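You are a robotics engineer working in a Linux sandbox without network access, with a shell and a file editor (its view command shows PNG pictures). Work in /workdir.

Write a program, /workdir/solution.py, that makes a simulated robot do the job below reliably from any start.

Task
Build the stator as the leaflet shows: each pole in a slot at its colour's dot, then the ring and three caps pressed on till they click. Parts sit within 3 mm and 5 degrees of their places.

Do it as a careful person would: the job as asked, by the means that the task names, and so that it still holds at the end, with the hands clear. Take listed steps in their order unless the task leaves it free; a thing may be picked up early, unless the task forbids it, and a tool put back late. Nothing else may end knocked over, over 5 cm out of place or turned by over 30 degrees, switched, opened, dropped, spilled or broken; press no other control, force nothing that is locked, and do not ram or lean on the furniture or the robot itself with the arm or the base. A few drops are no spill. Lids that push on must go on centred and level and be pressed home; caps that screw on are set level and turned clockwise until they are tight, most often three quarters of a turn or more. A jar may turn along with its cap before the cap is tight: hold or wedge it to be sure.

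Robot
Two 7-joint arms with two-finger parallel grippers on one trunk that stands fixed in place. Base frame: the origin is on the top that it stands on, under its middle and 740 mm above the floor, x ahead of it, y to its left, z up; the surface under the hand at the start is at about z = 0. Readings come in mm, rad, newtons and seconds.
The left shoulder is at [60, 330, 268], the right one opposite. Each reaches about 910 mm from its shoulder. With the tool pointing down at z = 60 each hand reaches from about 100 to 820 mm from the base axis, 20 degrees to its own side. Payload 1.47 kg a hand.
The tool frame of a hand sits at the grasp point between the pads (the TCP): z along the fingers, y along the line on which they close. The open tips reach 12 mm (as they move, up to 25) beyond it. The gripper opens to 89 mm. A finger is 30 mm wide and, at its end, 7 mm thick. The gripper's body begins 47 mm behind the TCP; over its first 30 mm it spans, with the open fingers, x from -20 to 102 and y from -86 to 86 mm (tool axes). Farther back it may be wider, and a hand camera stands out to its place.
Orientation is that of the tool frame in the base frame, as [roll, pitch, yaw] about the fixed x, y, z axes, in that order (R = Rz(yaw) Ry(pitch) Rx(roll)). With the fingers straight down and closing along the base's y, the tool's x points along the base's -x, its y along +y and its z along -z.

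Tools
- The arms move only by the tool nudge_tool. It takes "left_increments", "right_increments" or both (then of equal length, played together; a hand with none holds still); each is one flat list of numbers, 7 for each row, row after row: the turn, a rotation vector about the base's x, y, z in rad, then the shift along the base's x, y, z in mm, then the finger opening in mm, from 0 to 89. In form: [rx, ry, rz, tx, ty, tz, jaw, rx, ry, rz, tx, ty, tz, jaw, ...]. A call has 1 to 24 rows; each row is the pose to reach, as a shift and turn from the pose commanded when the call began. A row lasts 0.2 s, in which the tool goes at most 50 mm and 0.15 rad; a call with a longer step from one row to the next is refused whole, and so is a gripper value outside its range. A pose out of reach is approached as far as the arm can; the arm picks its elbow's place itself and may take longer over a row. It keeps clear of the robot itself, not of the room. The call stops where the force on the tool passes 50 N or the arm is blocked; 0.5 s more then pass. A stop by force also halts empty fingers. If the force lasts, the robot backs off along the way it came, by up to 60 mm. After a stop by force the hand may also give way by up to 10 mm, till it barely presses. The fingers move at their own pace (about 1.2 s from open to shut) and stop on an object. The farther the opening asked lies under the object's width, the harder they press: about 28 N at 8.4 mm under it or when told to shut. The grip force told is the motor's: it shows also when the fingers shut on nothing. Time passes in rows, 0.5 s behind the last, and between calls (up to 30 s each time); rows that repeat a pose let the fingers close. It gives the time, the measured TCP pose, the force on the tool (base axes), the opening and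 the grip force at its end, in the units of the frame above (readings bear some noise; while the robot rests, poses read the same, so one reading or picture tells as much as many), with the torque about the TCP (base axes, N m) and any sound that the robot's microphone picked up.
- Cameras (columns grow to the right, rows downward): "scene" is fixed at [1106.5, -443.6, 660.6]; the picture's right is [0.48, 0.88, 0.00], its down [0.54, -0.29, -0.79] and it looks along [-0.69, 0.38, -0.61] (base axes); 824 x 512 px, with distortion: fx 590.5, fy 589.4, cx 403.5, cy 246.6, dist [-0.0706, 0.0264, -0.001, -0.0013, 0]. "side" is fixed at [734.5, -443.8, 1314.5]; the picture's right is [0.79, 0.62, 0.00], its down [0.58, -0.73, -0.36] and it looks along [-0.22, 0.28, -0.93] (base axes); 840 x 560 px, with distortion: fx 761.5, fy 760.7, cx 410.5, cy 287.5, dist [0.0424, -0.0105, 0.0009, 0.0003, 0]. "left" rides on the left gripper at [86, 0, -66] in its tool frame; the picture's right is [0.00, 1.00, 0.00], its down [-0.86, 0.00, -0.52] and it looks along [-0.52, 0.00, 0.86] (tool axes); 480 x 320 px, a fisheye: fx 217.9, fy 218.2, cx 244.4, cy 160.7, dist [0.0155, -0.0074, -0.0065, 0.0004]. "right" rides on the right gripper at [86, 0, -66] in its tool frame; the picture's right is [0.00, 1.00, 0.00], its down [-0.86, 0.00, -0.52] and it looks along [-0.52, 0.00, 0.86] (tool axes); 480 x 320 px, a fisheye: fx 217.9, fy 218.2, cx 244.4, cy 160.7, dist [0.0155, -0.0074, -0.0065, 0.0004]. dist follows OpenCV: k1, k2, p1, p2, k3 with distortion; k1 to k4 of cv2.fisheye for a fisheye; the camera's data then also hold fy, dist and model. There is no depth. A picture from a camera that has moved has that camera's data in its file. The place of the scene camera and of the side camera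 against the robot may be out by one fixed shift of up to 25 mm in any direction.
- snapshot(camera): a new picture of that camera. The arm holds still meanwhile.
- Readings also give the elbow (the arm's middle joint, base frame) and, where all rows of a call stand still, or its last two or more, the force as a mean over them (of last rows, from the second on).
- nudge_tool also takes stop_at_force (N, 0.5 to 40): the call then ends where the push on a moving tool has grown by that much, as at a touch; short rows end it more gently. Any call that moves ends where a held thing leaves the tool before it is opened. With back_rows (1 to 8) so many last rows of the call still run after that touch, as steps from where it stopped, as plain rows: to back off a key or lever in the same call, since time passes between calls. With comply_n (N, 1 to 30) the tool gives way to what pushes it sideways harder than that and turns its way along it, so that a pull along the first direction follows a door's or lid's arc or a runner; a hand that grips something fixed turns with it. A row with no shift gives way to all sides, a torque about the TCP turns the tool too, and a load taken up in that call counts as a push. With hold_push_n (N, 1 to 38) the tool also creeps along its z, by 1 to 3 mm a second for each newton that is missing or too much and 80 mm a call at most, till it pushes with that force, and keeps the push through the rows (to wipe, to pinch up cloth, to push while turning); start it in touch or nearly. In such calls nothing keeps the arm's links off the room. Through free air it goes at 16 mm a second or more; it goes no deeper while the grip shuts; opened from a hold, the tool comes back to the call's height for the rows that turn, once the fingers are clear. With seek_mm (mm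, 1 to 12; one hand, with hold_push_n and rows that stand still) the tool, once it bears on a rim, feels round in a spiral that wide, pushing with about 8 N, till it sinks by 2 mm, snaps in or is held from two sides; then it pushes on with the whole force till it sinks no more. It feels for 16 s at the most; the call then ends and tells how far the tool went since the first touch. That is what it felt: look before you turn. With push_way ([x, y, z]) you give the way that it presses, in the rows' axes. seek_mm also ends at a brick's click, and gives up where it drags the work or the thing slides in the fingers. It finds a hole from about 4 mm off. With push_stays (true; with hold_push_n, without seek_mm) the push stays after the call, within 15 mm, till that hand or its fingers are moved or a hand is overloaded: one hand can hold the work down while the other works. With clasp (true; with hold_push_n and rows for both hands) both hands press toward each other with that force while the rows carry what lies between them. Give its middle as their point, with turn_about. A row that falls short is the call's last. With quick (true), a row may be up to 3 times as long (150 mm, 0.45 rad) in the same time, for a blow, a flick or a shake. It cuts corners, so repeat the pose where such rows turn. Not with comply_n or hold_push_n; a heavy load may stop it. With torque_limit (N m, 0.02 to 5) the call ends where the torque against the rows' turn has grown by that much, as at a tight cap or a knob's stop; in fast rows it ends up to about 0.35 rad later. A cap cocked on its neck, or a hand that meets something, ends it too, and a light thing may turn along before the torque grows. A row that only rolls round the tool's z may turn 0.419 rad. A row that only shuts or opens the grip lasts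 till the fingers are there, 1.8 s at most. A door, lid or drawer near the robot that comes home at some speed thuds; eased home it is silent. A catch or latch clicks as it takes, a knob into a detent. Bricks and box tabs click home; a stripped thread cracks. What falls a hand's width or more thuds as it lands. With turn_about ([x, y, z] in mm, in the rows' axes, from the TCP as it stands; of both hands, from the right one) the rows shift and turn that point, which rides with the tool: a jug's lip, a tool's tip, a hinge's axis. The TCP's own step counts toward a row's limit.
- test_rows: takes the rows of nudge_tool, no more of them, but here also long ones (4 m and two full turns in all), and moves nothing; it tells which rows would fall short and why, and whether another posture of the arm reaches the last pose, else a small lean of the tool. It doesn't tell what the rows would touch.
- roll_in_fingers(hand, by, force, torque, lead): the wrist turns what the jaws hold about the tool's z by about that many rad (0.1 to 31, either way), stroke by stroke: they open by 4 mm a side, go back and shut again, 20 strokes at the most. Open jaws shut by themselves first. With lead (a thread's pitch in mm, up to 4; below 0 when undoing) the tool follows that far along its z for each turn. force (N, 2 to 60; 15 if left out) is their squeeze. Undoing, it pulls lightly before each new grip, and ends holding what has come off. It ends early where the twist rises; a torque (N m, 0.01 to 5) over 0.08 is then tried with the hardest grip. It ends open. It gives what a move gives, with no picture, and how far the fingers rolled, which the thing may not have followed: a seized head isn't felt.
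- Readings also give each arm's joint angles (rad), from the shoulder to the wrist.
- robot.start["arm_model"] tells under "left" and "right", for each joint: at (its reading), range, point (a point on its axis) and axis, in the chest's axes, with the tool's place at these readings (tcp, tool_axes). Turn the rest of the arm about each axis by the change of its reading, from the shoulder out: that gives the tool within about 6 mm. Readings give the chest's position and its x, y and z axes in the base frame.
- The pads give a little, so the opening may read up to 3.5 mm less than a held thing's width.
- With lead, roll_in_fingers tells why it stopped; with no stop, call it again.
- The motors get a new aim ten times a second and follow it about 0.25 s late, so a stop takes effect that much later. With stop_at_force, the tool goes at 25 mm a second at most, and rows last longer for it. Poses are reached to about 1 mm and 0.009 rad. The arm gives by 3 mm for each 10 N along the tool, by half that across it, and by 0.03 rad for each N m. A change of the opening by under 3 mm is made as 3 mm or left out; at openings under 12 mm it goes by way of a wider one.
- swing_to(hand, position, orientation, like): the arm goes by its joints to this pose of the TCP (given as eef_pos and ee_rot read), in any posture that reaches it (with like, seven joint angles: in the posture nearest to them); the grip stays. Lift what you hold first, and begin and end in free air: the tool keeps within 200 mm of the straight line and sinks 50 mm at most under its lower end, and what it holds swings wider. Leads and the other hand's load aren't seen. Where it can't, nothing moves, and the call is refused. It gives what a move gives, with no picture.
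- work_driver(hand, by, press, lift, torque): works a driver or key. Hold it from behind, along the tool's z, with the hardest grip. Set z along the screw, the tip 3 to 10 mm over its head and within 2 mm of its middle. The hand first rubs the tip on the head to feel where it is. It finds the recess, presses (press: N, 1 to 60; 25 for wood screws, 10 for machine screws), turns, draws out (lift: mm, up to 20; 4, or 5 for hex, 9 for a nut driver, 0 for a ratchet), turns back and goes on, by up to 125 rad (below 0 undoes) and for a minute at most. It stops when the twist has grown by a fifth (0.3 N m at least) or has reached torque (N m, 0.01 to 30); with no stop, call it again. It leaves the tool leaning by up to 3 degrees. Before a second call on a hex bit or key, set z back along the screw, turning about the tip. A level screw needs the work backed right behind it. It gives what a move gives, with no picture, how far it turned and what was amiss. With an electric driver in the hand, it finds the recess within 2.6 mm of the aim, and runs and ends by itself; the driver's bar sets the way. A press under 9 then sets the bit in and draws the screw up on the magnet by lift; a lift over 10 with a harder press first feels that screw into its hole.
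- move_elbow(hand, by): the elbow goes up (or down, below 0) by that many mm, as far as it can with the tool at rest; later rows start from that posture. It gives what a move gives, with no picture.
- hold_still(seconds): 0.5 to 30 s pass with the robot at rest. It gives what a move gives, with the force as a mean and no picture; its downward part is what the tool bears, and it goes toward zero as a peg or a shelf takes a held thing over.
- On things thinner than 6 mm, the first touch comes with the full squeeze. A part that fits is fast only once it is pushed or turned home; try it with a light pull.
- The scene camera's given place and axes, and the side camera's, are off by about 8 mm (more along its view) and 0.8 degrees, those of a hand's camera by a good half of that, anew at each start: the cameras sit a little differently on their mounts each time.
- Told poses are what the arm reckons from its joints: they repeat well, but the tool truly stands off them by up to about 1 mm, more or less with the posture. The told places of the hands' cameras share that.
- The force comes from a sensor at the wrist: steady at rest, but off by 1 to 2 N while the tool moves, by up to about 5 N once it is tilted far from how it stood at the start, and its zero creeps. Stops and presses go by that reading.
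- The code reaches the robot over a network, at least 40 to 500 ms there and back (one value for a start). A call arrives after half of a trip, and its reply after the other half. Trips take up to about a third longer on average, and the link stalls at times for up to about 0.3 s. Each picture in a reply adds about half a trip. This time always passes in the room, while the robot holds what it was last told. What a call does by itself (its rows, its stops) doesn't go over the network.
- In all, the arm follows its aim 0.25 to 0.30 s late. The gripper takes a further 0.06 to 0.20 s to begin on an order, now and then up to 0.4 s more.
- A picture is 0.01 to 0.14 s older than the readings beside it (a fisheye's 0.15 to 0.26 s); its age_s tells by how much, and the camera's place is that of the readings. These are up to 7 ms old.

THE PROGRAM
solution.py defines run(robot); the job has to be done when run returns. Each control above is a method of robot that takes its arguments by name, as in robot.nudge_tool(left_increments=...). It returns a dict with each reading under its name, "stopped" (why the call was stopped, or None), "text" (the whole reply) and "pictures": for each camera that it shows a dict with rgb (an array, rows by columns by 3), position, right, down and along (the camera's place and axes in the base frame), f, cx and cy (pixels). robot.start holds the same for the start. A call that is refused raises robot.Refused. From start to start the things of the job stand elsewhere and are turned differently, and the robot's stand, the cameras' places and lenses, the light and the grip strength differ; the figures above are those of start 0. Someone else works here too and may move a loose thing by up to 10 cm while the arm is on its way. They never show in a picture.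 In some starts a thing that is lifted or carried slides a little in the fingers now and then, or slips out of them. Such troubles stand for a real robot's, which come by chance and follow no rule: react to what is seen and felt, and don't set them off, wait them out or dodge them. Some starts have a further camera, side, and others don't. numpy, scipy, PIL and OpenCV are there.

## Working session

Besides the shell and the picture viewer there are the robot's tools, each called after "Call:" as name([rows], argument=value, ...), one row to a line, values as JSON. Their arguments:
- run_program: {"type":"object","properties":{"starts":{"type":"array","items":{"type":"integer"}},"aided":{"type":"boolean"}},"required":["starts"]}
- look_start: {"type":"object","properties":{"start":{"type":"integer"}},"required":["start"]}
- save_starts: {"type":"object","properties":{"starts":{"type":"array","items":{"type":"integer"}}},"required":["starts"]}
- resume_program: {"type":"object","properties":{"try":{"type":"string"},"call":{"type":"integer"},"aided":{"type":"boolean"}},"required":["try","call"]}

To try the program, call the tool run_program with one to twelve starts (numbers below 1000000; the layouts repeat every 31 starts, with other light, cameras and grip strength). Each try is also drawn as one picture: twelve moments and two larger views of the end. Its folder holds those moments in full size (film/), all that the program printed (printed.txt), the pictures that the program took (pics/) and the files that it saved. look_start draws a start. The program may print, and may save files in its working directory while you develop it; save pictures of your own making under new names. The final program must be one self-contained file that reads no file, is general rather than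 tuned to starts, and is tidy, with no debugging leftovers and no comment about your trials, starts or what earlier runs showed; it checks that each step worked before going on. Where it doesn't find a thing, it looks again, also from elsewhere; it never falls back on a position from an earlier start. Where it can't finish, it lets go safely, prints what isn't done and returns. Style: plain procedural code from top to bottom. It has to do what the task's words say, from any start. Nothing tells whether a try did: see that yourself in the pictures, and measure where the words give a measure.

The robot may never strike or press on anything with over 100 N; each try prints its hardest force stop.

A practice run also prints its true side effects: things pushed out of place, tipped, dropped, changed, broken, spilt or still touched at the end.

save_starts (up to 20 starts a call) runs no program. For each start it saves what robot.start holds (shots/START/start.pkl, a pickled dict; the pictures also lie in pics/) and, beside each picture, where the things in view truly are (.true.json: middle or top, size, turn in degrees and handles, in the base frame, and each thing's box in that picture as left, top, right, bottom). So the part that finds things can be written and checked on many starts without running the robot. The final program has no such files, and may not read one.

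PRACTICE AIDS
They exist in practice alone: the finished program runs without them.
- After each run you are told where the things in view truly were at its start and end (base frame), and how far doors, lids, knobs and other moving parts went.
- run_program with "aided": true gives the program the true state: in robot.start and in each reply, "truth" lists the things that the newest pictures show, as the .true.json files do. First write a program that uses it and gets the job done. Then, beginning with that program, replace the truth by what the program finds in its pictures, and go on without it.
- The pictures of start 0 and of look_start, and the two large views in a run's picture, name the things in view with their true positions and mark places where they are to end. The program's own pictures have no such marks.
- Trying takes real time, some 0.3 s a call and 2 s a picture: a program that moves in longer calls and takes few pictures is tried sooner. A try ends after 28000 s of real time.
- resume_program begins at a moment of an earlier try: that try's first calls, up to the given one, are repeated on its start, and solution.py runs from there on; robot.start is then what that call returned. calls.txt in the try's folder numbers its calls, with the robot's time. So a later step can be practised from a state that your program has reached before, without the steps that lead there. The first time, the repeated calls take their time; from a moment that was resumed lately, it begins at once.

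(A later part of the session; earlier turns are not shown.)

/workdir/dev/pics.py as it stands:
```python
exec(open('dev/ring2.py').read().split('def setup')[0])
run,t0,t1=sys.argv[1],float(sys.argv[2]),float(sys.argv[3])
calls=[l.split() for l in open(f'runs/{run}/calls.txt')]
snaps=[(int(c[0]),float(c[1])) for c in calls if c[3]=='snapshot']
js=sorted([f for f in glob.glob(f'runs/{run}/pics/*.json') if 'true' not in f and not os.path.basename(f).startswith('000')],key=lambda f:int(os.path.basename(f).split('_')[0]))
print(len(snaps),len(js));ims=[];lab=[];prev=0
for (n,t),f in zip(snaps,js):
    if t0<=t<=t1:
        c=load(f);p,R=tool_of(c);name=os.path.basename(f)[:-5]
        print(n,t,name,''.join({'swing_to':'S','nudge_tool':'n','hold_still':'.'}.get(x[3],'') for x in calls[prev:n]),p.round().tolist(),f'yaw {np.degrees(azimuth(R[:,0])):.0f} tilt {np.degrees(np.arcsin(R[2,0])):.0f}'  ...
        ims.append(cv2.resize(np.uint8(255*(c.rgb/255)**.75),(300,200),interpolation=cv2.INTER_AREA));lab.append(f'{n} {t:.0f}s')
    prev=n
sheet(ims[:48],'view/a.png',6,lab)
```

```bash
cd /workdir; cat src/50_motion.py src/40_room.py
```

```text
# ---------------------------------------------------------------- keeping clear

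# Balls (x, y, z, radius) that wrap each link in its own frame.
LINK_BALLS = [
    [(0, 15, 0, 55), (0, -65, 0, 55), (0, 10, 90, 48), (0, -50, 90, 48), (0, 0, 170, 52)],
    [(-35, 25, -65, 48), (-35, -25, -65, 48), (0, 45, 0, 50), (0, -45, 0, 50)],
    [(-65, 25, 65, 46), (-65, -25, 65, 46), (-77, 0, 135, 46), (-77, 0, 190, 46)],
    [(0, 45, -90, 42), (0, -45, -90, 42), (0, 60, 0, 44), (0, -60, 0, 44)],
    [(-20, 0, 10, 50), (-76, 0, 5, 48), (-76, 0, 55, 45)],
    [(0, 0, -145, 46), (0, 24, -88, 40), (0, -24, -88, 40), (-40, 0, -102, 32), (55, 0, -100, 22), (86, 0, -74, 25)],
]
UPPER_BALLS, WRIST_BALLS, BODY_BALLS = slice(0, 5), slice(13, None), slice(2, 26)
# The mast and the arms' columns, with the margin that the robot keeps from them.
MAST_BALLS = np.array([(-90, 0, 105, 34)] + [(-0.25 * (z - 100), 0, z, 31) for z in range(115, 800, 35)], float)
MAST_FOOT, MAST_PLATE = [(0, 0, 56, 42), (0, 0, 46, 90)], ((-27, 0, 94), (98, 25, 9))
COLUMN_BALLS = {hand: np.array([(*SHOULDER[hand][:2], z, 70) for z in range(-15, 290, 42)]) for hand in HANDS}
# The room that an arm needs wherever it rests.
RESTING_BALLS = {hand: np.vstack([COLUMN_BALLS[hand], (*SHOULDER[hand], 88), (*SHOULDER[hand] + 90 * UP, 75)])
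                 for hand in HANDS}
TRANSIT_FLOOR, HOVER = 86.0, 160.0
LOWEST_ELBOW = 1.05  # the upper arm's greatest lean from upright
EASY = 12.0  # a posture that costs more than this is avoided


def other_hand(hand):
    return HANDS[1 - HANDS.index(hand)]


def tip_reach(opening):
    """How far the finger tips reach beyond the TCP at this opening."""
    return np.interp(opening, [0, 13, 25, 40, 50, 60, 89], [24.2, 24.9, 24.9, 23.9, 22.6, 20.8, 12.0])


def finger_balls(opening):
    half, tip = opening / 2, tip_reach(opening)
    return [(x, side * (half + y), tip - z, r) for side in (-1, 1)
            for x, y, z, r in ((-9, 4, 8, 7), (9, 4, 8, 7), (0, 10, 32, 17), (0, 18, 68, 24))]


def arm_balls(hand, q, opening):
    """Balls round the arm, its fingers and what they hold, for postures q."""
    held = S.held[hand]
    tool = LINK_BALLS[-1] + finger_balls(opening) + ([(*held.p, SHAPES[held.kind].radius)] if held else [])
    balls = []
    for (origin, axes), local in zip(link_frames(hand, q), LINK_BALLS[:-1] + [tool]):
        local = np.array(local, float)
        centres = origin[..., None, :] + local[:, :3] @ np.swapaxes(axes, -1, -2)
        balls.append(np.concatenate([centres, np.broadcast_to(local[:, 3:], centres.shape[:-1] + (1,))], -1))
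    return np.concatenate(balls, -2)


def balls_now(hand):
    return arm_balls(hand, joints(hand), S.jaw[hand])


def distance_to(things, points):
    """Distance of the points from the nearest of the things, which are upright cylinders (x, y, radius, height)."""
    things = np.reshape(things, (-1, 4))
    beside = norm(points[..., None, :2] - things[:, :2]) - things[:, 2]
    return np.hypot(np.maximum(beside, 0), np.maximum(points[..., 2:] - things[:, 3], 0)).min(-1, initial=np.inf)


def gap_between(a, b):
    """The smallest gap between the balls b and each set of balls in a."""
    squares = (a[..., :3] ** 2).sum(-1)[..., None] + (b[..., None, :, :3] ** 2).sum(-1) - 2 * a[..., :3] @ np.swapaxes(b[..., :3], -1, -2)
    return (np.sqrt(abs(squares)) - a[..., :, None, 3] - b[..., None, :, 3]).min((-2, -1))


def spare_room(hand, q, opening, floor=-np.inf, things=()):
    """Spare room round the arm in postures q: to things nearby, to the floor given, and to the partition."""
    balls = arm_balls(hand, q, opening)
    centres, z, radii, wrist = balls[..., :3], balls[..., 2], balls[..., 3], balls[..., WRIST_BALLS, :]
    gaps = np.min([to_leaflet(centres) - np.minimum(0.4 * radii, 12), distance_to([*things, *MAST_FOOT], centres),
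                   np.maximum(on_grid(S.to_bins, centres) - 20, z - BIN_HEIGHT),
                   norm(np.maximum(abs(centres - MAST_PLATE[0]) - MAST_PLATE[1], 0)) - 4], 0)
    nearby = np.min([(gaps - radii).min(-1), gap_between(wrist, balls[..., UPPER_BALLS, :]),
                     gap_between(balls, np.vstack([MAST_BALLS, RESTING_BALLS[other_hand(hand)]])),
                     gap_between(wrist, COLUMN_BALLS[hand]), (z - radii)[..., BODY_BALLS].min(-1)], 0)
    # The elbow strays from the planned way more than the shoulder and the hand do.
    margins = (8, min(55, S.wall[1] - SHOULDER[hand] @ S.wall[0] - 66))
    partition = S.wall[1] - centres @ S.wall[0] - radii - np.interp(z, (270, 380), margins)
    return np.stack([nearby, (z - radii).min(-1) - floor, partition.min(-1)], -1)


def is_clear(hand, q):
    """Whether the arm with its fingers open is free in all the postures q."""
    return (spare_room(hand, q, 89) > 0).all()


def is_near_and_clear(hand, start, p, R):
    """Whether the arm reaches the pose p, R in a free posture close to `start`."""
    q = postures(hand, p, R)
    return len(q) > 0 and norm(q - start).min() < 0.6 and is_clear(hand, q[np.argmin(norm(q - start))])


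def strain(q):
    """Grows as a posture nears a joint's limit, a straight, folded or low elbow, or a straight wrist."""
    spare = np.minimum(q - JOINT_LOW, JOINT_HIGH - q)
    return (30 * np.maximum(0, np.array([0.3, 0.3, 0.3, 0.15, 0.3, 0.2, 0.65]) - spare).sum(-1)
            + 6 * np.maximum(0, 1.1 - q[..., 3]) + 25 * np.maximum(0, q[..., 3] - 2.6) + 20 * np.maximum(0, 0.4 - abs(q[..., 5]))
            + 60 * np.maximum(0, abs(q[..., 1]) - LOWEST_ELBOW) * (q[..., 3] > 1.2))


def effort(hand, q, start):
    """Cost of going from `start` to postures q; a high elbow is liked, postures near those that failed are not."""
    cost = strain(q) + 0.4 * norm(q - start) + 10 - link_frames(hand, q)[1][0][:, 2] / 60 + 4 * (q[:, 5] < 0)
    return cost + sum(4 * np.exp(-norm((q - failed)[:, :6]) ** 2 / 0.5) for failed in S.failed[hand])


def station(hand, p, R, opening, things=(), start=None):
    """The best posture over the pose p, R from which the tool can go straight down to it, and its cost."""
    rise = max(HOVER - p[2], 0)
    low = postures(hand, p, R)
    high = postures(hand, p + rise * UP, R) if len(low) else low
    if not len(high):
        return None, np.inf
    cost = effort(hand, high, joints(hand) if start is None else start)
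    best = np.argsort(cost)[:160:4]
    high, cost = high[best], cost[best]
    elbows = [link_frames(hand, q)[1][0] for q in (low, high)]
    apart = norm(high[:, None] - low) + norm(elbows[1][:, None] - elbows[0]) / 100
    low = low[np.argmin(apart, 1)]
    room = spare_room(hand, np.array([low, (low + high) / 2, high]), opening, things=things).min(0)
    cost += strain(low) + 0.1 * np.maximum(0, 35 - room[:, 0]) + 0.3 * np.maximum(0, 8 - room.min(1))
    cost += sum(8 * np.exp(-(norm(p - at) / 40) ** 2 - (norm(rotvec(R @ axes.T)) / 0.3) ** 2) for at, axes in S.blocked)
    cost[(room < 0).any(1) | (apart.min(1) > 0.5 + rise / 60)] = np.inf
    return high[np.argmin(cost)], cost.min()


def steps_between(a, b):
    return np.linspace(a, b, int(norm(b - a) / 0.05) + 2)


def level_way(hand, start, goal):
    """Postures from start to goal that keep the tool just over the straight line between the two."""
    way = np.linspace(start, goal, int(norm((goal - start)[:6]) / 0.7) + 2)
    p, R = link_frames(hand, way)[-1]
    for k, place in list(enumerate(np.linspace(p[0], p[-1], len(way))))[1:-1]:
        q = postures(hand, place + 25 * UP, R[k])
        if len(q):
            way[k] = q[np.argmin(norm(q - way[k]))]
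    return way


def find_way(hand, start, goal):
    """Postures that lead from start to goal with straight joint moves between them, or None. Parts are carried low."""
    other_balls, ceiling = balls_now(other_hand(hand)), 280 if S.held[hand] else 520

    def room(q):
        (p, R), balls = link_frames(hand, q)[-1], arm_balls(hand, q, S.jaw[hand])
        limits = [gap_between(balls, other_balls) - 25, ceiling - p[..., 2], -100 * R[..., 2, 2] - 50, 150 - on_grid(S.to_mat, p),
                  (to_leaflet(balls[..., :3]) - balls[..., 3])[..., WRIST_BALLS].min(-1) - 30]
        return np.concatenate([np.stack(limits, -1), spare_room(hand, q, S.jaw[hand], TRANSIT_FLOOR)], -1)

    if room(goal)[0] < 0:
        return None
    needed = np.minimum(room(np.array([start, goal])).min(0) - 3, 4)

    def is_free(a, b):
        return (room(steps_between(a, b)) > needed).all()

    for way in [level_way(hand, start, goal)] * bool(S.held[hand]) + [(start, goal)]:
        if all(is_free(a, b) for a, b in zip(way, way[1:])) and norm(np.diff(way, axis=0)).sum() < 1.4 * norm(goal - start) + 0.1:
            return list(way[1:])
    # Grow a tree of free moves from each end until they meet.
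    trees = [[[start]], [[goal]]]
    for turn in range(600):
        grown, waiting, ceiling = trees[turn % 2], trees[1 - turn % 2], min(ceiling + 1, 520)
        tries = start + (goal - start) * S.random.random((40, 1)) + S.random.normal(0, min(0.3 + turn / 150, 1.2), (40, 7))
        tries = np.clip(tries, JOINT_LOW + 0.15, JOINT_HIGH - 0.15)
        tries[:, 1] = tries[:, 1].clip(-LOWEST_ELBOW, LOWEST_ELBOW)
        tries = tries[(room(tries) > needed).all(1) & (tries[:, 3] > 0.6)]
        if not len(tries):
            continue
        branch = min(grown, key=lambda way: norm(way[-1] - tries[0]))
        via = branch[-1] + (tries[0] - branch[-1]) * min(1, 1.2 / norm(tries[0] - branch[-1]))
        if not is_free(branch[-1], via):
            continue
        grown.append(branch + [via])
        facing = min(waiting, key=lambda way: norm(way[-1] - via))
        if is_free(via, facing[-1]):
            way = (grown[-1] + facing[::-1])[::-1 if turn % 2 else 1]
            short = [0]
            while short[-1] < len(way) - 1:
                short.append(next(k for k in range(len(way) - 1, 0, -1)
                                  if k == short[-1] + 1 or is_free(way[short[-1]], way[k])))
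            return [way[k] for k in short[1:]]
    return None


# ---------------------------------------------------------------- moving

LOST = "left the tool"  # the robot's words when a thing slips out of the fingers


def joints(hand):
    return np.array(S.reply[hand + "_joint angles"])


def tool_pose(hand):
    return np.array(S.reply[hand + "_eef_pos"], float), Rotation.from_euler("xyz", S.reply[hand + "_ee_rot"]).as_matrix()


def width(hand):
    return S.reply[hand + "_width"]


def listen(reply):
    """Counts the clicks heard, less the parts heard coming loose."""
    heard = reply.get("heard") or ""
    S.clicks += heard.count("snap") + heard.count("click") - heard.count("pop")
    return reply


def take_reply(hand, reply, p, R, settled, expected="as much as was asked"):
    """Notes a move's readings and the pose commanded after it. Gives why it stopped, if that was to be expected."""
    stop = reply["stopped"] or ""
    S.reply, S.settled = listen(reply), settled and not stop
    S.aim[hand] = tool_pose(hand) if stop else (p, R)
    if S.held[hand] if LOST in stop else stop and expected not in stop:
        raise Setback(stop)
    return stop


def swing(hand, q, halvings=3):
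    """Goes to the posture by the joints; a step that the robot refuses is made in two halves."""
    p, R = link_frames(hand, q)[-1]
    try:
        reply = S.robot.swing_to(hand=hand, position=p.tolist(), like=q.tolist(),
                                 orientation=Rotation.from_matrix(R).as_euler("xyz").tolist())
    except S.robot.Refused as refusal:
        if not halvings:
            raise Setback(f"the {hand} arm cannot swing there ({refusal})")
        swing(hand, (joints(hand) + q) / 2, halvings - 1)
        return swing(hand, q, halvings - 1)
    take_reply(hand, reply, p, R, False)
    if norm(balls_now(hand) - arm_balls(hand, q, S.jaw[hand]))[UPPER_BALLS.stop:].max() > 50:
        raise Setback(f"the {hand} arm has taken another posture than was asked")


def follow_way(hand, goal):
    """Goes to the posture on a free way, in swings short enough to keep to it; tells whether there was one."""
    way = find_way(hand, joints(hand), goal)
    S.failed[hand].append(goal)
    for a, b in zip([joints(hand)] + way, way) if way else []:
        through_straight_wrist = 4 * (min(a[5], b[5]) < 0.3 and max(a[5], b[5]) > -0.3)
        count = int(max(norm((b - a)[:6]), through_straight_wrist * abs(b[5] - a[5]))) + 1
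        for q in np.linspace(a, b, count + 1)[1:]:
            swing(hand, q)
    if way:
        S.failed[hand].pop()
    return bool(way)


def resting_postures(hand):
    """Easy postures with the hand high over the mat."""
    spots = [(at_height(SHOULDER[hand] + reach * heading(yaw), 340), yaw)
             for yaw in np.radians(np.arange(-120, 121, 15)) for reach in (290, 380)]
    q = np.vstack([postures(hand, p, pointing_down(yaw))[::4] for p, yaw in spots if on_grid(S.to_mat, p) < 140])
    q = q[effort(hand, q, q) < 0.6 * EASY]
    return q[(spare_room(hand, q, 89) > (20, 0, 5)).all(1)]


def step_aside(hand, busy):
    """Takes the arm to a resting posture well away from the balls `busy`."""
    q = S.resting[hand]
    gaps = np.array([gap_between(balls, busy) for balls in arm_balls(hand, q, S.jaw[hand])])
    for _ in range(3):
        if not len(q) or follow_way(hand, q[np.argmin(effort(hand, q, joints(hand)) - 2 * np.sqrt(gaps.clip(0, 150)))]):
            return


def travel(hand, goal):
    """Goes to the posture. The other arm makes room; if that is not enough, this one first draws back."""
    other = other_hand(hand)
    for draw_back in (False, True):
        if draw_back:
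            step_aside(hand, balls_now(other))
        busy = arm_balls(hand, np.linspace(joints(hand), goal, 6), S.jaw[hand]).reshape(-1, 4)
        if gap_between(balls_now(other), busy) < 70:
            step_aside(other, busy)
        if follow_way(hand, goal):
            return
    raise Setback(f"there is no free way for the {hand} arm")


def move(hand, p, R=None, step=25.0, settle=2, **options):
    """Takes the tool straight to the pose; tells whether the touch asked for in the options ended the move."""
    p0, R0 = S.aim[hand]
    R = R0 if R is None else R
    turn = rotvec(R @ R0.T)
    count = int(np.clip(np.ceil(max(norm(p - p0) / step, norm(turn) / 0.1)), 1, 24 - settle))
    rows = [[*(turn * k / count), *((p - p0) * k / count), S.jaw[hand]] for k in [*range(1, count + 1)] + [count] * settle]
    reply = S.robot.nudge_tool(**{hand + "_increments": np.ravel(rows).tolist()}, **options)
    stop = take_reply(hand, reply, p, R, True)
    if LOST in stop:  # empty finger tips have only come off what they pressed on
        return move(hand, p, R, step, settle, **options)
    return bool(stop)


def move_exactly(hand, p, R, **options):
    """Moves to the pose and takes out what the arm falls short by."""
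    touched = move(hand, p, R, **options)
    at, axes = tool_pose(hand)
    if norm(at - p) > 8 and not touched:
        S.blocked.append((p, R))
        raise Setback(f"the {hand} arm falls short of the pose")
    if not touched and (norm(at - p) > 0.6 or norm(rotvec(R @ axes.T)) > 0.008):
        move(hand, 2 * p - at, R @ axes.T @ R)


def push_down(hand, force, **options):
    reply = S.robot.nudge_tool(**{hand + "_increments": [0, 0, 0, 0, 0, 0, S.jaw[hand]] * 12}, hold_push_n=force, **options)
    stopped = take_reply(hand, reply, *S.aim[hand], False, expected="")
    S.aim[hand] = tool_pose(hand)
    return stopped


def press(hand, force, **seeking):
    """Pushes straight down, feeling round if asked, then eases off."""
    if not push_down(hand, force, **seeking):
        push_down(hand, 2)


def rise_to(hand, z, step=25.0):
    p = S.aim[hand][0]
    if p[2] < z - 1:
        move(hand, at_height(p, z), step=step)
        if norm(tool_pose(hand)[0] - S.aim[hand][0]) > 1.5:  # a push has left its mark on the commanded pose
            S.aim[hand] = tool_pose(hand)


def set_jaw(hand, opening):
    if S.jaw[hand] != min(opening, 89):
        S.jaw[hand] = float(min(opening, 89))
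        move(hand, S.aim[hand][0], settle=1)


def rest():
    S.reply, S.settled = listen(S.robot.hold_still(seconds=0.5)), True


# ---------------------------------------------------------------- the room

CELL = 5.0
GRID = np.stack(np.meshgrid(np.arange(-300, 1200, CELL), np.arange(-900, 1000, CELL), [0.0], indexing="ij"), -1)[:, :, 0]
LEAFLET_HALF_WIDTH, LEAFLET_HEIGHT, LEAFLET_DEPTH, LEAFLET_LEAN = 213.0, 268.0, 195.0, 0.56
LEAFLET_SLOPE = np.array([LEAFLET_LEAN, 0, 1]) / np.hypot(1, LEAFLET_LEAN)
BIN_HEIGHT = 110.0
WORKPLACE = 680.0  # what lies farther than this from the carrier belongs to other jobs


def on_grid(values, points):
    index = np.round((points[..., :2] - GRID[0, 0, :2]) / CELL).astype(int)
    return values[np.clip(index[..., 0], 0, len(GRID) - 1), np.clip(index[..., 1], 0, GRID.shape[1] - 1)]


def disc(radius):
    return cv2.getStructuringElement(cv2.MORPH_ELLIPSE, (2 * int(radius) + 1,) * 2)


def near_robot(points, reach=70):
    """Whether the points lie close to the foot of an arm or of the mast."""
    return np.min([norm((points - foot)[..., :2]) for foot in (np.zeros(3), *SHOULDER.values())], 0) < reach


def to_leaflet(points):
    """Distance of the points from the leaflet and its prop."""
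    back, along, z = np.moveaxis((points - S.leaflet[0]) @ S.leaflet[1], -1, 0)
    before = (z * LEAFLET_LEAN - back) / np.hypot(1, LEAFLET_LEAN)
    outside = np.stack([np.maximum(before, back - LEAFLET_DEPTH), abs(along) - LEAFLET_HALF_WIDTH - 1], -1)
    return np.maximum(norm(np.maximum(outside, 0)), z - LEAFLET_HEIGHT)


def on_leaflet(cam, p):
    """Whether the camera sees the leaflet, with its drawings of parts, when it looks towards p."""
    return to_leaflet(np.linspace(cam.origin, p, 60)).min() <= 0


def mat_mask(rgb):
    """Pixels that show the green mat, lit or in shadow."""
    r, g, b = np.moveaxis(np.log(cv2.GaussianBlur(np.float32(rgb), (0, 0), 0.7) + 6), -1, 0)
    greenish = (g - r > 0.13) & (g - b > 0.06)
    if greenish.sum() < 100:
        return greenish
    return (g - r > 0.55 * np.median((g - r)[greenish])) & (g - b > 0.4 * np.median((g - b)[greenish]))


def fit_leaflet(cams):
    """Moves the leaflet's outline onto the edge between paper and mat in the pictures."""
    # Points of the outline, each with its directions onto the paper and onto the mat.
    edge, inwards, outwards = np.moveaxis(np.array(
        [((0, along, 0), LEAFLET_SLOPE, (-1, 0, 0)) for along in np.linspace(-200, 200, 17)]
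        + [(up * LEAFLET_SLOPE + (0, side * LEAFLET_HALF_WIDTH, 0), (0, -side, 0), (0, side, 0))
           for up in range(15, 160, 25) for side in (-1, 1)]), 1, 0)
    layers = [cv2.GaussianBlur(np.float32(np.dstack([mat, ~mat & (cam.rgb.max(2) > 50)])), (0, 0), 0.7)
              for cam in cams for mat in [mat_mask(cam.rgb)]]
    shifts = np.stack(np.meshgrid(*[np.arange(-2, 3)] * 3), -1).reshape(-1, 3)
    for step in (10, 10, 5, 2.5, 1.2):
        foot, axes = S.leaflet
        feet, turned = foot + step * shifts[:, :2] @ axes.T[:2], rot_z(step * shifts[:, 2] / 200) @ axes
        paper, mat = (feet[:, None] + np.vstack([edge + reach * step * way for reach in (0.5, 1, 2)]) @ np.swapaxes(turned, 1, 2)
                      for way in (inwards, outwards))
        best = np.argmax(sum((look_up(cam, layer, paper)[..., 1] * look_up(cam, layer, mat)[..., 0]).sum(1)
                             for cam, layer in zip(cams, layers)) - 1e-3 * norm(shifts))
        S.leaflet = (feet[best], turned[best])


def map_room(cams, workplace):
    """Finds the mat, the leaflet, the partition and the bins. A point seen against the mat is free."""
    levels = (0, 50, 100, 150)
    free, paper, bright, seen = np.zeros((4, len(levels)) + GRID.shape[:2])
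    for cam in cams:
        mat, high, low = mat_mask(cam.rgb), cam.rgb.max(2), cam.rgb.min(2)
        layers = np.float32(np.dstack([mat, low > np.median(cam.rgb[..., 1]) * 0.9,
                                       (high > 50) & (low < 0.35 * high) & ~mat, high > 50]))
        for i, z in enumerate(levels):
            found = look_up(cam, layers, GRID + z * UP)
            free[i] = np.maximum(free[i], found[..., 0])
            paper[i] += found[..., 1]
            bright[i] += found[..., 2]
            seen[i] += found[..., 3]
    paper, bright = paper / np.maximum(seen, 1), bright / np.maximum(seen, 1)
    pieces = cv2.connectedComponents(cv2.morphologyEx(np.uint8(free[0] > 0.5), cv2.MORPH_CLOSE, disc(2)))[1]
    mat = pieces == np.argmax(np.bincount(pieces[pieces > 0]))
    S.to_mat = cv2.distanceTransform(np.uint8(~mat), cv2.DIST_L2, 5) * CELL
    S.mat_depth = cv2.distanceTransform(np.uint8(mat), cv2.DIST_L2, 5) * CELL
    bins = cv2.morphologyEx(np.uint8((bright[0] > 0.5) & ~mat), cv2.MORPH_OPEN, disc(8))
    S.to_bins = np.minimum(cv2.distanceTransform(1 - bins, cv2.DIST_L2, 5), 1000) * CELL

    # The leaflet: a leaning board of paper that faces the workplace, with free room before its foot and beside it.
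    rim = GRID[(S.to_mat > 0) & (S.to_mat < 2 * CELL) & (norm(GRID - workplace) < 700)]
    best = -np.inf
    for yaw in np.radians(np.arange(0, 360, 3)):
        back, along = heading(yaw), heading(yaw + np.pi / 2)
        foot = rim[(rim - workplace) @ back > 0.5 * norm(rim - workplace)]
        across = np.linspace(-1, 1, 9)[:, None] * (LEAFLET_HALF_WIDTH - 12) * along
        beside = np.array([[-1], [1]]) * (LEAFLET_HALF_WIDTH + 10) * along
        score = on_grid(free[0], foot[:, None] + across - 10 * back).sum(1)
        for z, is_free, is_board in zip(levels, free, paper - free):
            board = foot[:, None] + (z * LEAFLET_LEAN + 10) * back
            score += (3 if z else 6) * on_grid(is_free, board + beside).sum(1) + on_grid(is_board, board + across).sum(1)
        if len(foot) and score.max() > best:
            best, S.leaflet = score.max(), (foot[np.argmax(score)], rot_z(yaw))
    fit_leaflet(cams)

    # The partition: the longest straight edge of the mat behind the leaflet.
    normals = heading(azimuth(S.leaflet[1][:, 0]) + np.radians(np.arange(-35, 35.1, 0.5)))
    reach = GRID[mat] @ normals.T
    edge = np.percentile(reach, 99.8, axis=0)
    k = np.argmax((reach > edge - 15).sum(0))
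    S.wall = (normals[k], edge[k])
```

View /workdir/runs/043_start1045/film.png

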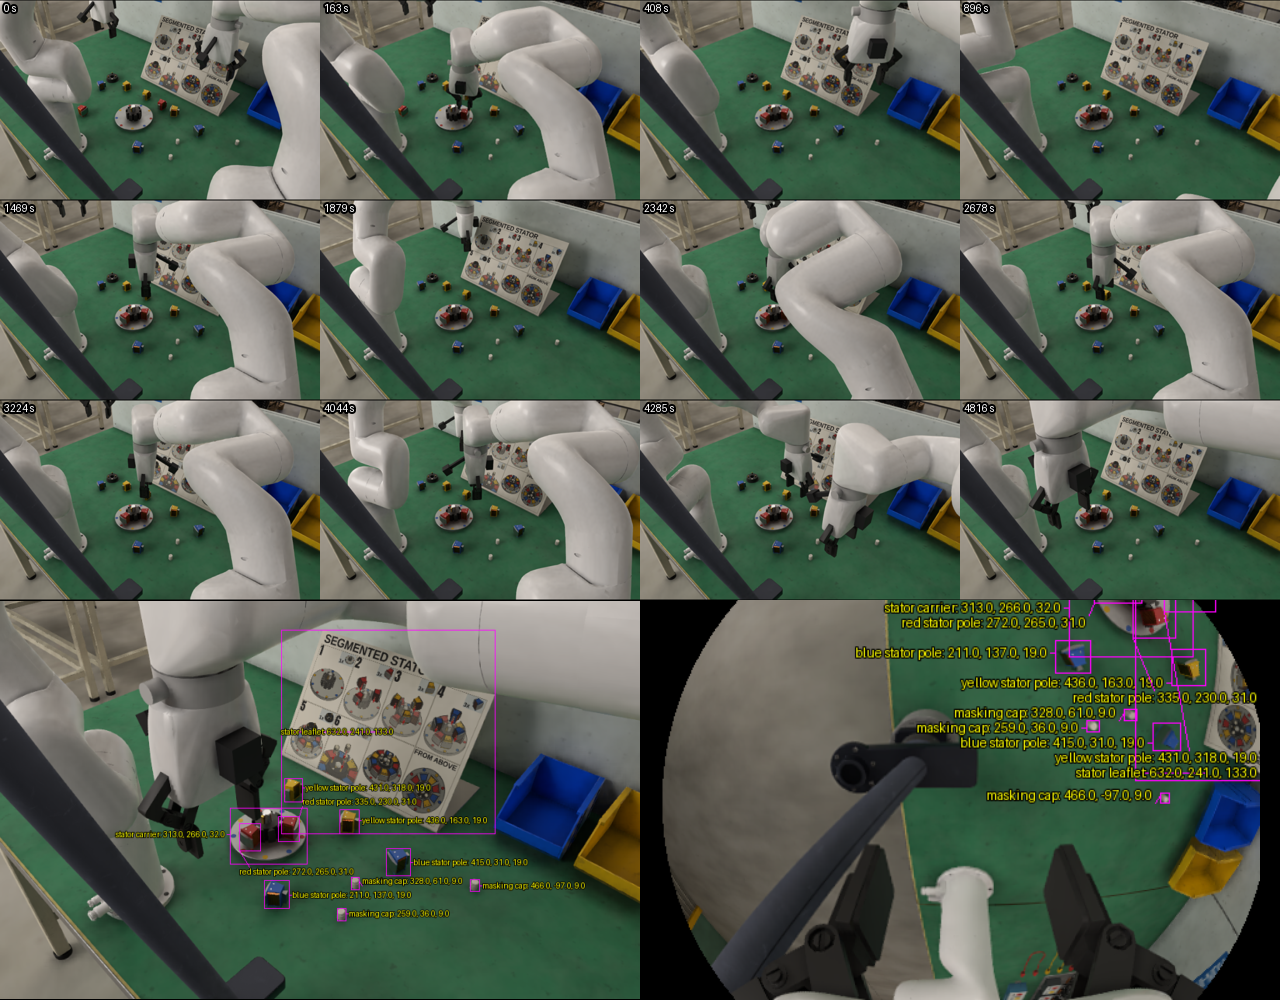

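View /workdir/runs/043_start1046/film.png

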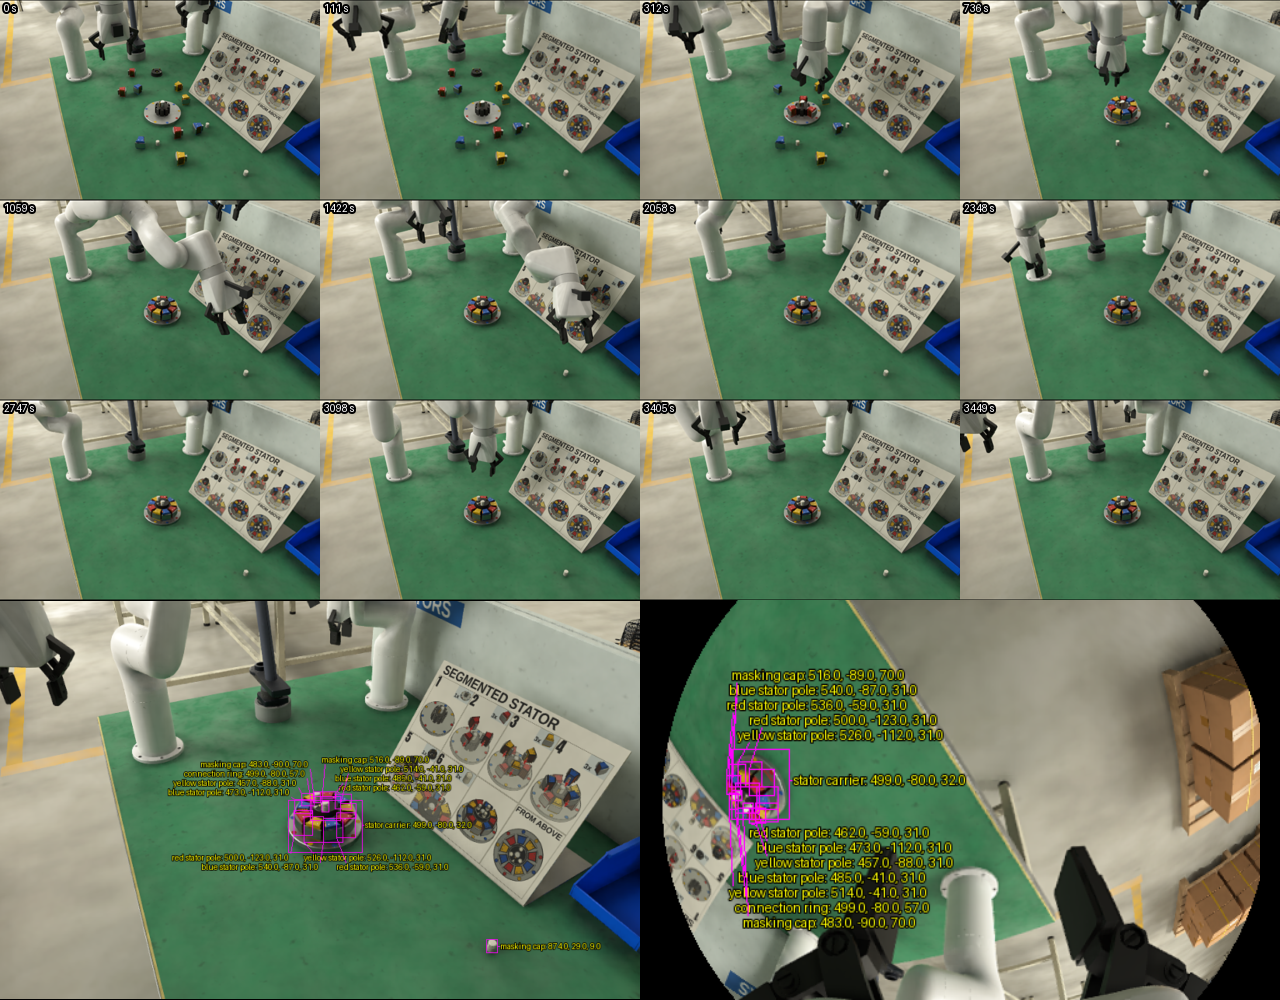

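View /workdir/runs/043_start1056/film.png

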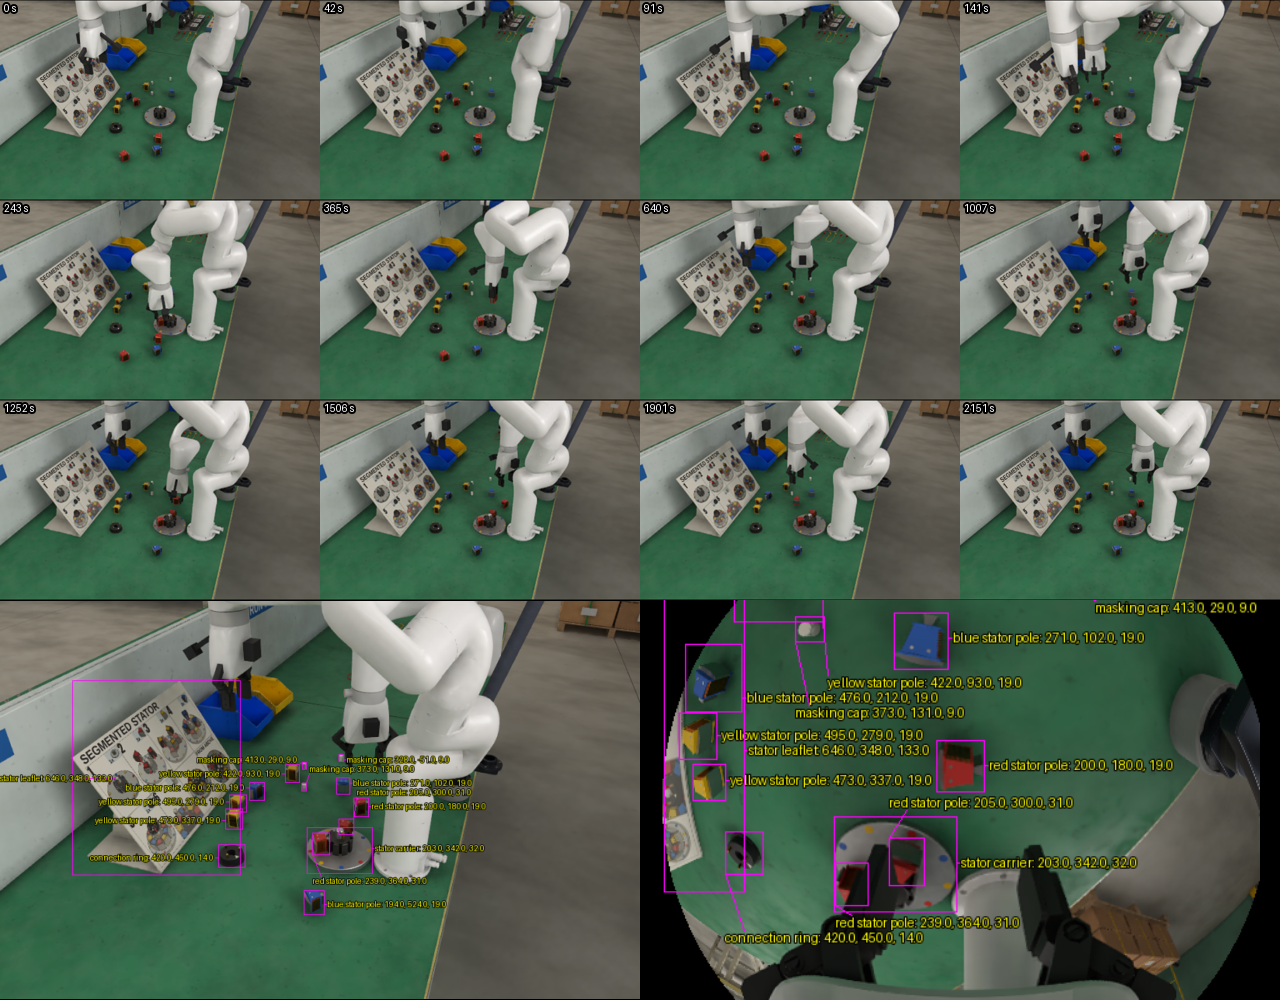

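```bash
cd /workdir; cat src/70_carrier.py; for r in 1045 1046 1056; do tail -2 runs/043_start$r/calls.txt; done; nproc
```

```text
# ---------------------------------------------------------------- the carrier

def carrier_candidates(cams):
    """Places that look like the carrier's round plate on the mat, the likeliest first."""
    radius = np.hypot(*np.mgrid[-20:21, -20:21]) * CELL
    total = np.zeros(GRID.shape[:2])
    for cam in cams:
        mat = mat_mask(cam.rgb)
        mat, other = np.moveaxis(look_up(cam, np.float32(np.dstack([mat, cam.valid & ~mat])), GRID + PLATE_TOP * UP), -1, 0)
        score = sum(cv2.filter2D(layer, -1, np.float32(area / area.sum()))
                    for layer, area in ((other, radius < 68), (mat, abs(radius - 90) < 9)))
        total += np.maximum(score - 1.5, 0)
    total[near_robot(GRID, 130)] = 0
    places = []
    while total.max() > 0 and len(places) < 4:
        places.append(GRID.reshape(-1, 3)[np.argmax(total)])
        total[norm(GRID - places[-1]) < 100] = 0
    return places


def find_dots(cam, near, reach=190.0):
    """Middles and colours of the whole dots that show on the level of the carrier's plate."""
    step = 0.5 if reach < 150 else 0.8
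    offsets = np.arange(-reach, reach, step)
    level = np.stack(np.meshgrid(near[0] + offsets, near[1] + offsets, [PLATE_TOP], indexing="ij"), -1)[:, :, 0]
    image = look_up(cam, cv2.GaussianBlur(np.float32(cam.rgb), (0, 0), 0.6), level)
    dots, half = [], int(7.5 / step)
    for colour, mask in colour_masks(image).items():
        _, _, stats, middles = cv2.connectedComponentsWithStats(cv2.morphologyEx(np.uint8(mask), cv2.MORPH_OPEN, disc(2)))
        for (column, row), size in zip(np.int32(np.round(middles[1:])), stats[1:, 4] * step ** 2):
            window = np.s_[max(row - half, 0):row + half + 1, max(column - half, 0):column + half + 1]
            if not 30 < size < 110 or image[window].shape[:2] != (2 * half + 1,) * 2:
                continue
            patch, points = image[window], level[window]
            off = norm(points - level[row, column])
            # How much of each pixel is dot: its tint, measured against the grey round the dot.
            grey, inner = np.median(patch[abs(off - 6.2) < 0.5], 0), np.median(patch[off < 2.5], 0)
            tint = inner - grey * (inner @ grey) / (grey @ grey + 1e-6)
            share = np.clip(patch @ tint / (tint @ tint + 1e-6) * 2 - 0.5, 0, 1) * (off < 7)
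            middle = np.tensordot(share, points, 2) / (share.sum() + 1e-6)
            spread = np.linalg.eigvalsh(np.cov(points[..., :2].reshape(-1, 2).T, aweights=share.ravel() + 1e-9))
            pixel = norm(middle - cam.origin) ** 2 / (cam.origin[2] - PLATE_TOP) / cam.focal[0]
            if abs(2 * np.sqrt(spread) - DOT_RADIUS).max() < 0.3 + 0.25 * pixel and np.ptp(2 * np.sqrt(spread)) < 0.15 + 0.25 * pixel:
                dots.append((middle, colour))
    return dots


def slot_angles(yaw):
    return yaw + np.arange(9) * 2 * np.pi / 9


def dots_on_circle(dots):
    """The carrier's middle and a turn that explain the most dots, with the (slot, dot) pairs explained."""
    middles = np.array([middle for middle, _ in dots])
    best = (None, None, [])
    for a in middles:
        for b in middles:
            chord = norm(b - a)
            if 30 < chord < 125:
                centre = (a + b) / 2 + np.cross(UP, b - a) / chord * np.sqrt(DOT_CIRCLE ** 2 - chord ** 2 / 4)
                misses = norm(middles[:, None] - centre - DOT_CIRCLE * heading(slot_angles(azimuth(a - centre))))
                pairs = [(np.argmin(miss), dot) for miss, dot in zip(misses, dots) if miss.min() < 5]
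                if len(pairs) > len(best[2]):
                    best = (centre, azimuth(a - centre), pairs)
    return best


def sight_carrier(cam, reach):
    """The slots whose dots show in the picture and the dots' pixels; notes the carrier's rough pose."""
    dots = find_dots(cam, S.centre, reach)
    centre, yaw, pairs = dots_on_circle(dots) if len(dots) > 1 else (None, None, [])
    if len(pairs) < 3:
        # Two dots will do where they lie as expected.
        centre, yaw = at_height(S.centre, PLATE_TOP), S.yaw
        pairs = [(slot, dot) for slot, angle in enumerate(slot_angles(yaw)) for dot in dots
                 if norm(centre + DOT_CIRCLE * heading(angle) - dot[0]) < 4]
        if len(pairs) < 2 or not S.calibrated:
            return None
    slots = np.array([slot for slot, _ in pairs])
    colours = np.array([COLOURS.index(colour) for _, (_, colour) in pairs])
    # The numbering that goes with the colours seen so far and turns the carrier least.
    unlike = S.dot_colours < S.dot_colours.max(1, keepdims=True)
    first = np.argmin([unlike[(slots - k) % 9, colours].sum() + abs(wrap(angle - S.yaw)) / 10
                       for k, angle in enumerate(slot_angles(yaw))])
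    S.centre, S.yaw, slots = at_height(centre, 0), wrap(slot_angles(yaw)[first]), (slots - first) % 9
    S.dot_colours[slots, colours] += 1
    return slots, project(cam, np.array([middle for _, (middle, _) in pairs]))


def dot_misses(cam, sighting, pose):
    slots, pixels = sighting
    return (project(cam, at_height(pose, PLATE_TOP) + DOT_CIRCLE * heading(slot_angles(pose[2])[slots])) - pixels).ravel() / 0.3


def locate_carrier(cam):
    """Measures the carrier's place and turn from its dots; tells whether they showed."""
    sighting = sight_carrier(cam, 100) or sight_carrier(cam, 220)
    if sighting:
        pose = least_squares(lambda x: dot_misses(cam, sighting, x), [*S.centre[:2], S.yaw], loss="soft_l1").x
        S.centre, S.yaw = at_height(pose, 0), pose[2]
    return bool(sighting)


# How far the tool stands past the spot towards its camera's side, and its tilt; the best views come first.
VIEWS, SIDE_VIEWS = ((0, 0), (60, 0), (-90, 0.7), (130, 0), (220, 0)), ((50, 0), (20, 0), (100, 0))


def viewpoint(hands, spot, height, sides):
    """A hand and a posture for looking down at the spot, from one of the sides if any are given."""
    options = []
    for hand in hands:
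        for yaw in sides or np.radians(np.arange(0, 360, 40)) + S.random.random():
            for rank, (offset, tilt) in enumerate(SIDE_VIEWS if sides else VIEWS):
                q, cost = station(hand, at_height(spot + offset * heading(yaw), height), pointing_down(yaw, tilt), 89)
                options.append((cost + 5 * rank + 2 * S.random.random() + 5 * (hand not in S.calibrated), hand, q))
                if np.isfinite(cost):
                    break
    cost, hand, q = min(options, key=lambda option: option[0])
    if not np.isfinite(cost):
        raise Setback("no hand gets a view of the place")
    return hand, q


def look_at(spot, hands=HANDS, height=HOVER, sides=()):
    hand, q = viewpoint(hands, spot, height, sides)
    if S.jaw[hand] < 60:
        set_jaw(hand, 70)
    travel(hand, q)
    return take_picture(hand)


def calibrate(hand):
    """Finds how the hand's camera sits on its mount, from the dots as seen while the hand rolls and shifts."""
    cams = [look_at(S.centre, [hand], 190)]
    home, (p, R) = joints(hand), S.aim[hand]
    for shift in ((45, 0, 0), (-25, 40, -45), (-25, -40, 0)):
        if is_near_and_clear(hand, home, p + shift, R):
            move(hand, p + shift)
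            cams.append(take_picture(hand))
    move(hand, p)
    for q7 in np.sign(home[6]) * np.array([2.4, 0.8, -0.8, -2.4]):
        q = np.r_[joints(hand)[:6], q7]
        if is_clear(hand, steps_between(joints(hand), q)):
            swing(hand, q)
            cams.append(take_picture(hand))
    views = [(cam, sighting) for cam in cams for sighting in [sight_carrier(cam, 140)] if sighting]
    if len(views) < 4:
        raise Setback("the carrier's dots do not show")

    def misses(x):
        return np.concatenate([dot_misses(remounted(cam, x[:6]), sighting, x[6:]) for cam, sighting in views]
                              + [x[:6] / (5, 5, 5, 0.01, 0.01, 0.01)])

    result = least_squares(misses, np.r_[np.zeros(6), S.centre[:2], S.yaw], loss="soft_l1")
    if np.percentile(abs(result.fun), 80) > 2:
        raise Setback("the views of the carrier do not agree")
    S.mount[hand], S.centre, S.yaw = result.x[:6], at_height(result.x[6:], 0), result.x[8]
    return [remounted(cam, result.x[:6]) for cam, _ in views]


def key_scores(cam):
    """For each slot, how much the side of the shaft that faces it looks like the brass key."""
    brass = np.float32(colour_masks(cv2.GaussianBlur(np.float32(cam.rgb), (0, 0), 0.6))["yellow"])
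    points = np.array([(r, side, z) for r in (9.5, 11) for side in (-1.5, 0, 1.5) for z in (52, 57, 62)])
    return look_up(cam, brass, S.centre + points @ np.swapaxes(rot_z(slot_angles(S.yaw)), 1, 2)).mean(1)
3387 4814.0 s swing_to
3388 4816.1 s swing_to
2206 3449.3 s hold_still
2207 3449.4 s snapshot
816 2148.4 s nudge_tool
817 2150.6 s nudge_tool
2
```

```bash
cd /workdir; timeout 100 python dev/pics.py 043_start1045 170 520
```

```text
665 665
128 183.3 153_left nnnnnnnnnnSSSSSSSSS. [190.0, 440.0, 161.0] yaw 94 tilt -0
135 202.9 161_left nSSSS. [195.0, 433.0, 160.0] yaw -170 tilt 20
137 205.2 163_left n [195.0, 433.0, 76.0] yaw -170 tilt 20
161 251.7 192_right nnnnnSSSSSSSSSnnnnnSSS. [361.0, -60.0, 160.0] yaw 30 tilt -0
165 261.6 197_right nS. [361.0, -60.0, 160.0] yaw -31 tilt -0
167 263.6 199_right n [361.0, -60.0, 102.0] yaw -31 tilt -0
177 279.3 210_right nnnnSSSS. [269.0, 265.0, 160.0] yaw 91 tilt -0
179 282.8 212_right n [269.0, 265.0, 104.0] yaw 91 tilt -0
193 306.6 227_left nnnnnnnnnnnS. [273.0, 626.0, 160.0] yaw -0 tilt 0
199 317.2 234_left nSSS. [270.0, 650.0, 161.0] yaw -36 tilt -0
201 319.2 236_left n [269.0, 650.0, 102.0] yaw -36 tilt -0
218 344.2 254_left nnnnSSSS.nSSSSS. [550.0, 484.0, 161.0] yaw 142 tilt -0
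219 347.6 255_scene  [-133.0, -260.0, 614.0] 
220 348.8 256_side  [73.0, 100.0, 934.0] 
227 361.3 263_right nSSSS. [210.0, 270.0, 230.0] yaw -38 tilt -0
232 369.0 269_left SSS. [390.0, 90.0, 232.0] yaw 24 tilt -0
244 384.4 281_left SSSSSSSSSS. [210.0, 450.0, 231.0] yaw 128 tilt -0
247 388.4 285_right S. [211.0, 90.0, 230.0] yaw 53 tilt -0
258 400.8 296_left SSSSSSSSS. [391.0, 450.0, 230.0] yaw 45 tilt -0
271 417.2 310_left SSSSSSSSSSS. [72.0, 494.0, 231.0] yaw 47 tilt -0
274 420.6 313_right S. [210.0, -89.0, 230.0] yaw 12 tilt -0
286 434.5 326_left SSSSSSSSSS. [390.0, 629.0, 230.0] yaw 10 tilt -0
290 439.8 330_left SS. [211.0, 629.0, 231.0] yaw 9 tilt -0
294 445.2 334_right SS. [354.0, 181.0, 160.0] yaw 29 tilt -0
295 448.7 335_scene  [-133.0, -260.0, 614.0] 
296 450.6 336_side  [73.0, 100.0, 934.0] 
301 460.2 341_right SSS. [210.0, 269.0, 231.0] yaw 8 tilt -0
306 466.1 346_left SSS. [390.0, 91.0, 231.0] yaw -19 tilt -0
309 471.0 349_left S. [390.0, 449.0, 230.0] yaw -54 tilt 0
321 484.3 362_left SSSSSSSSSS. [210.0, 450.0, 231.0] yaw 164 tilt 0
324 488.4 365_right S. [211.0, 89.0, 230.0] yaw 95 tilt -0
335 501.0 377_left SSSSSSSSS. [391.0, 629.0, 230.0] yaw 152 tilt -0
338 505.3 380_right S. [389.0, -89.0, 230.0] yaw 109 tilt -0
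350 518.8 392_left SSSSSSSSSS. [63.0, 500.0, 231.0] yaw 57 tilt -0
```

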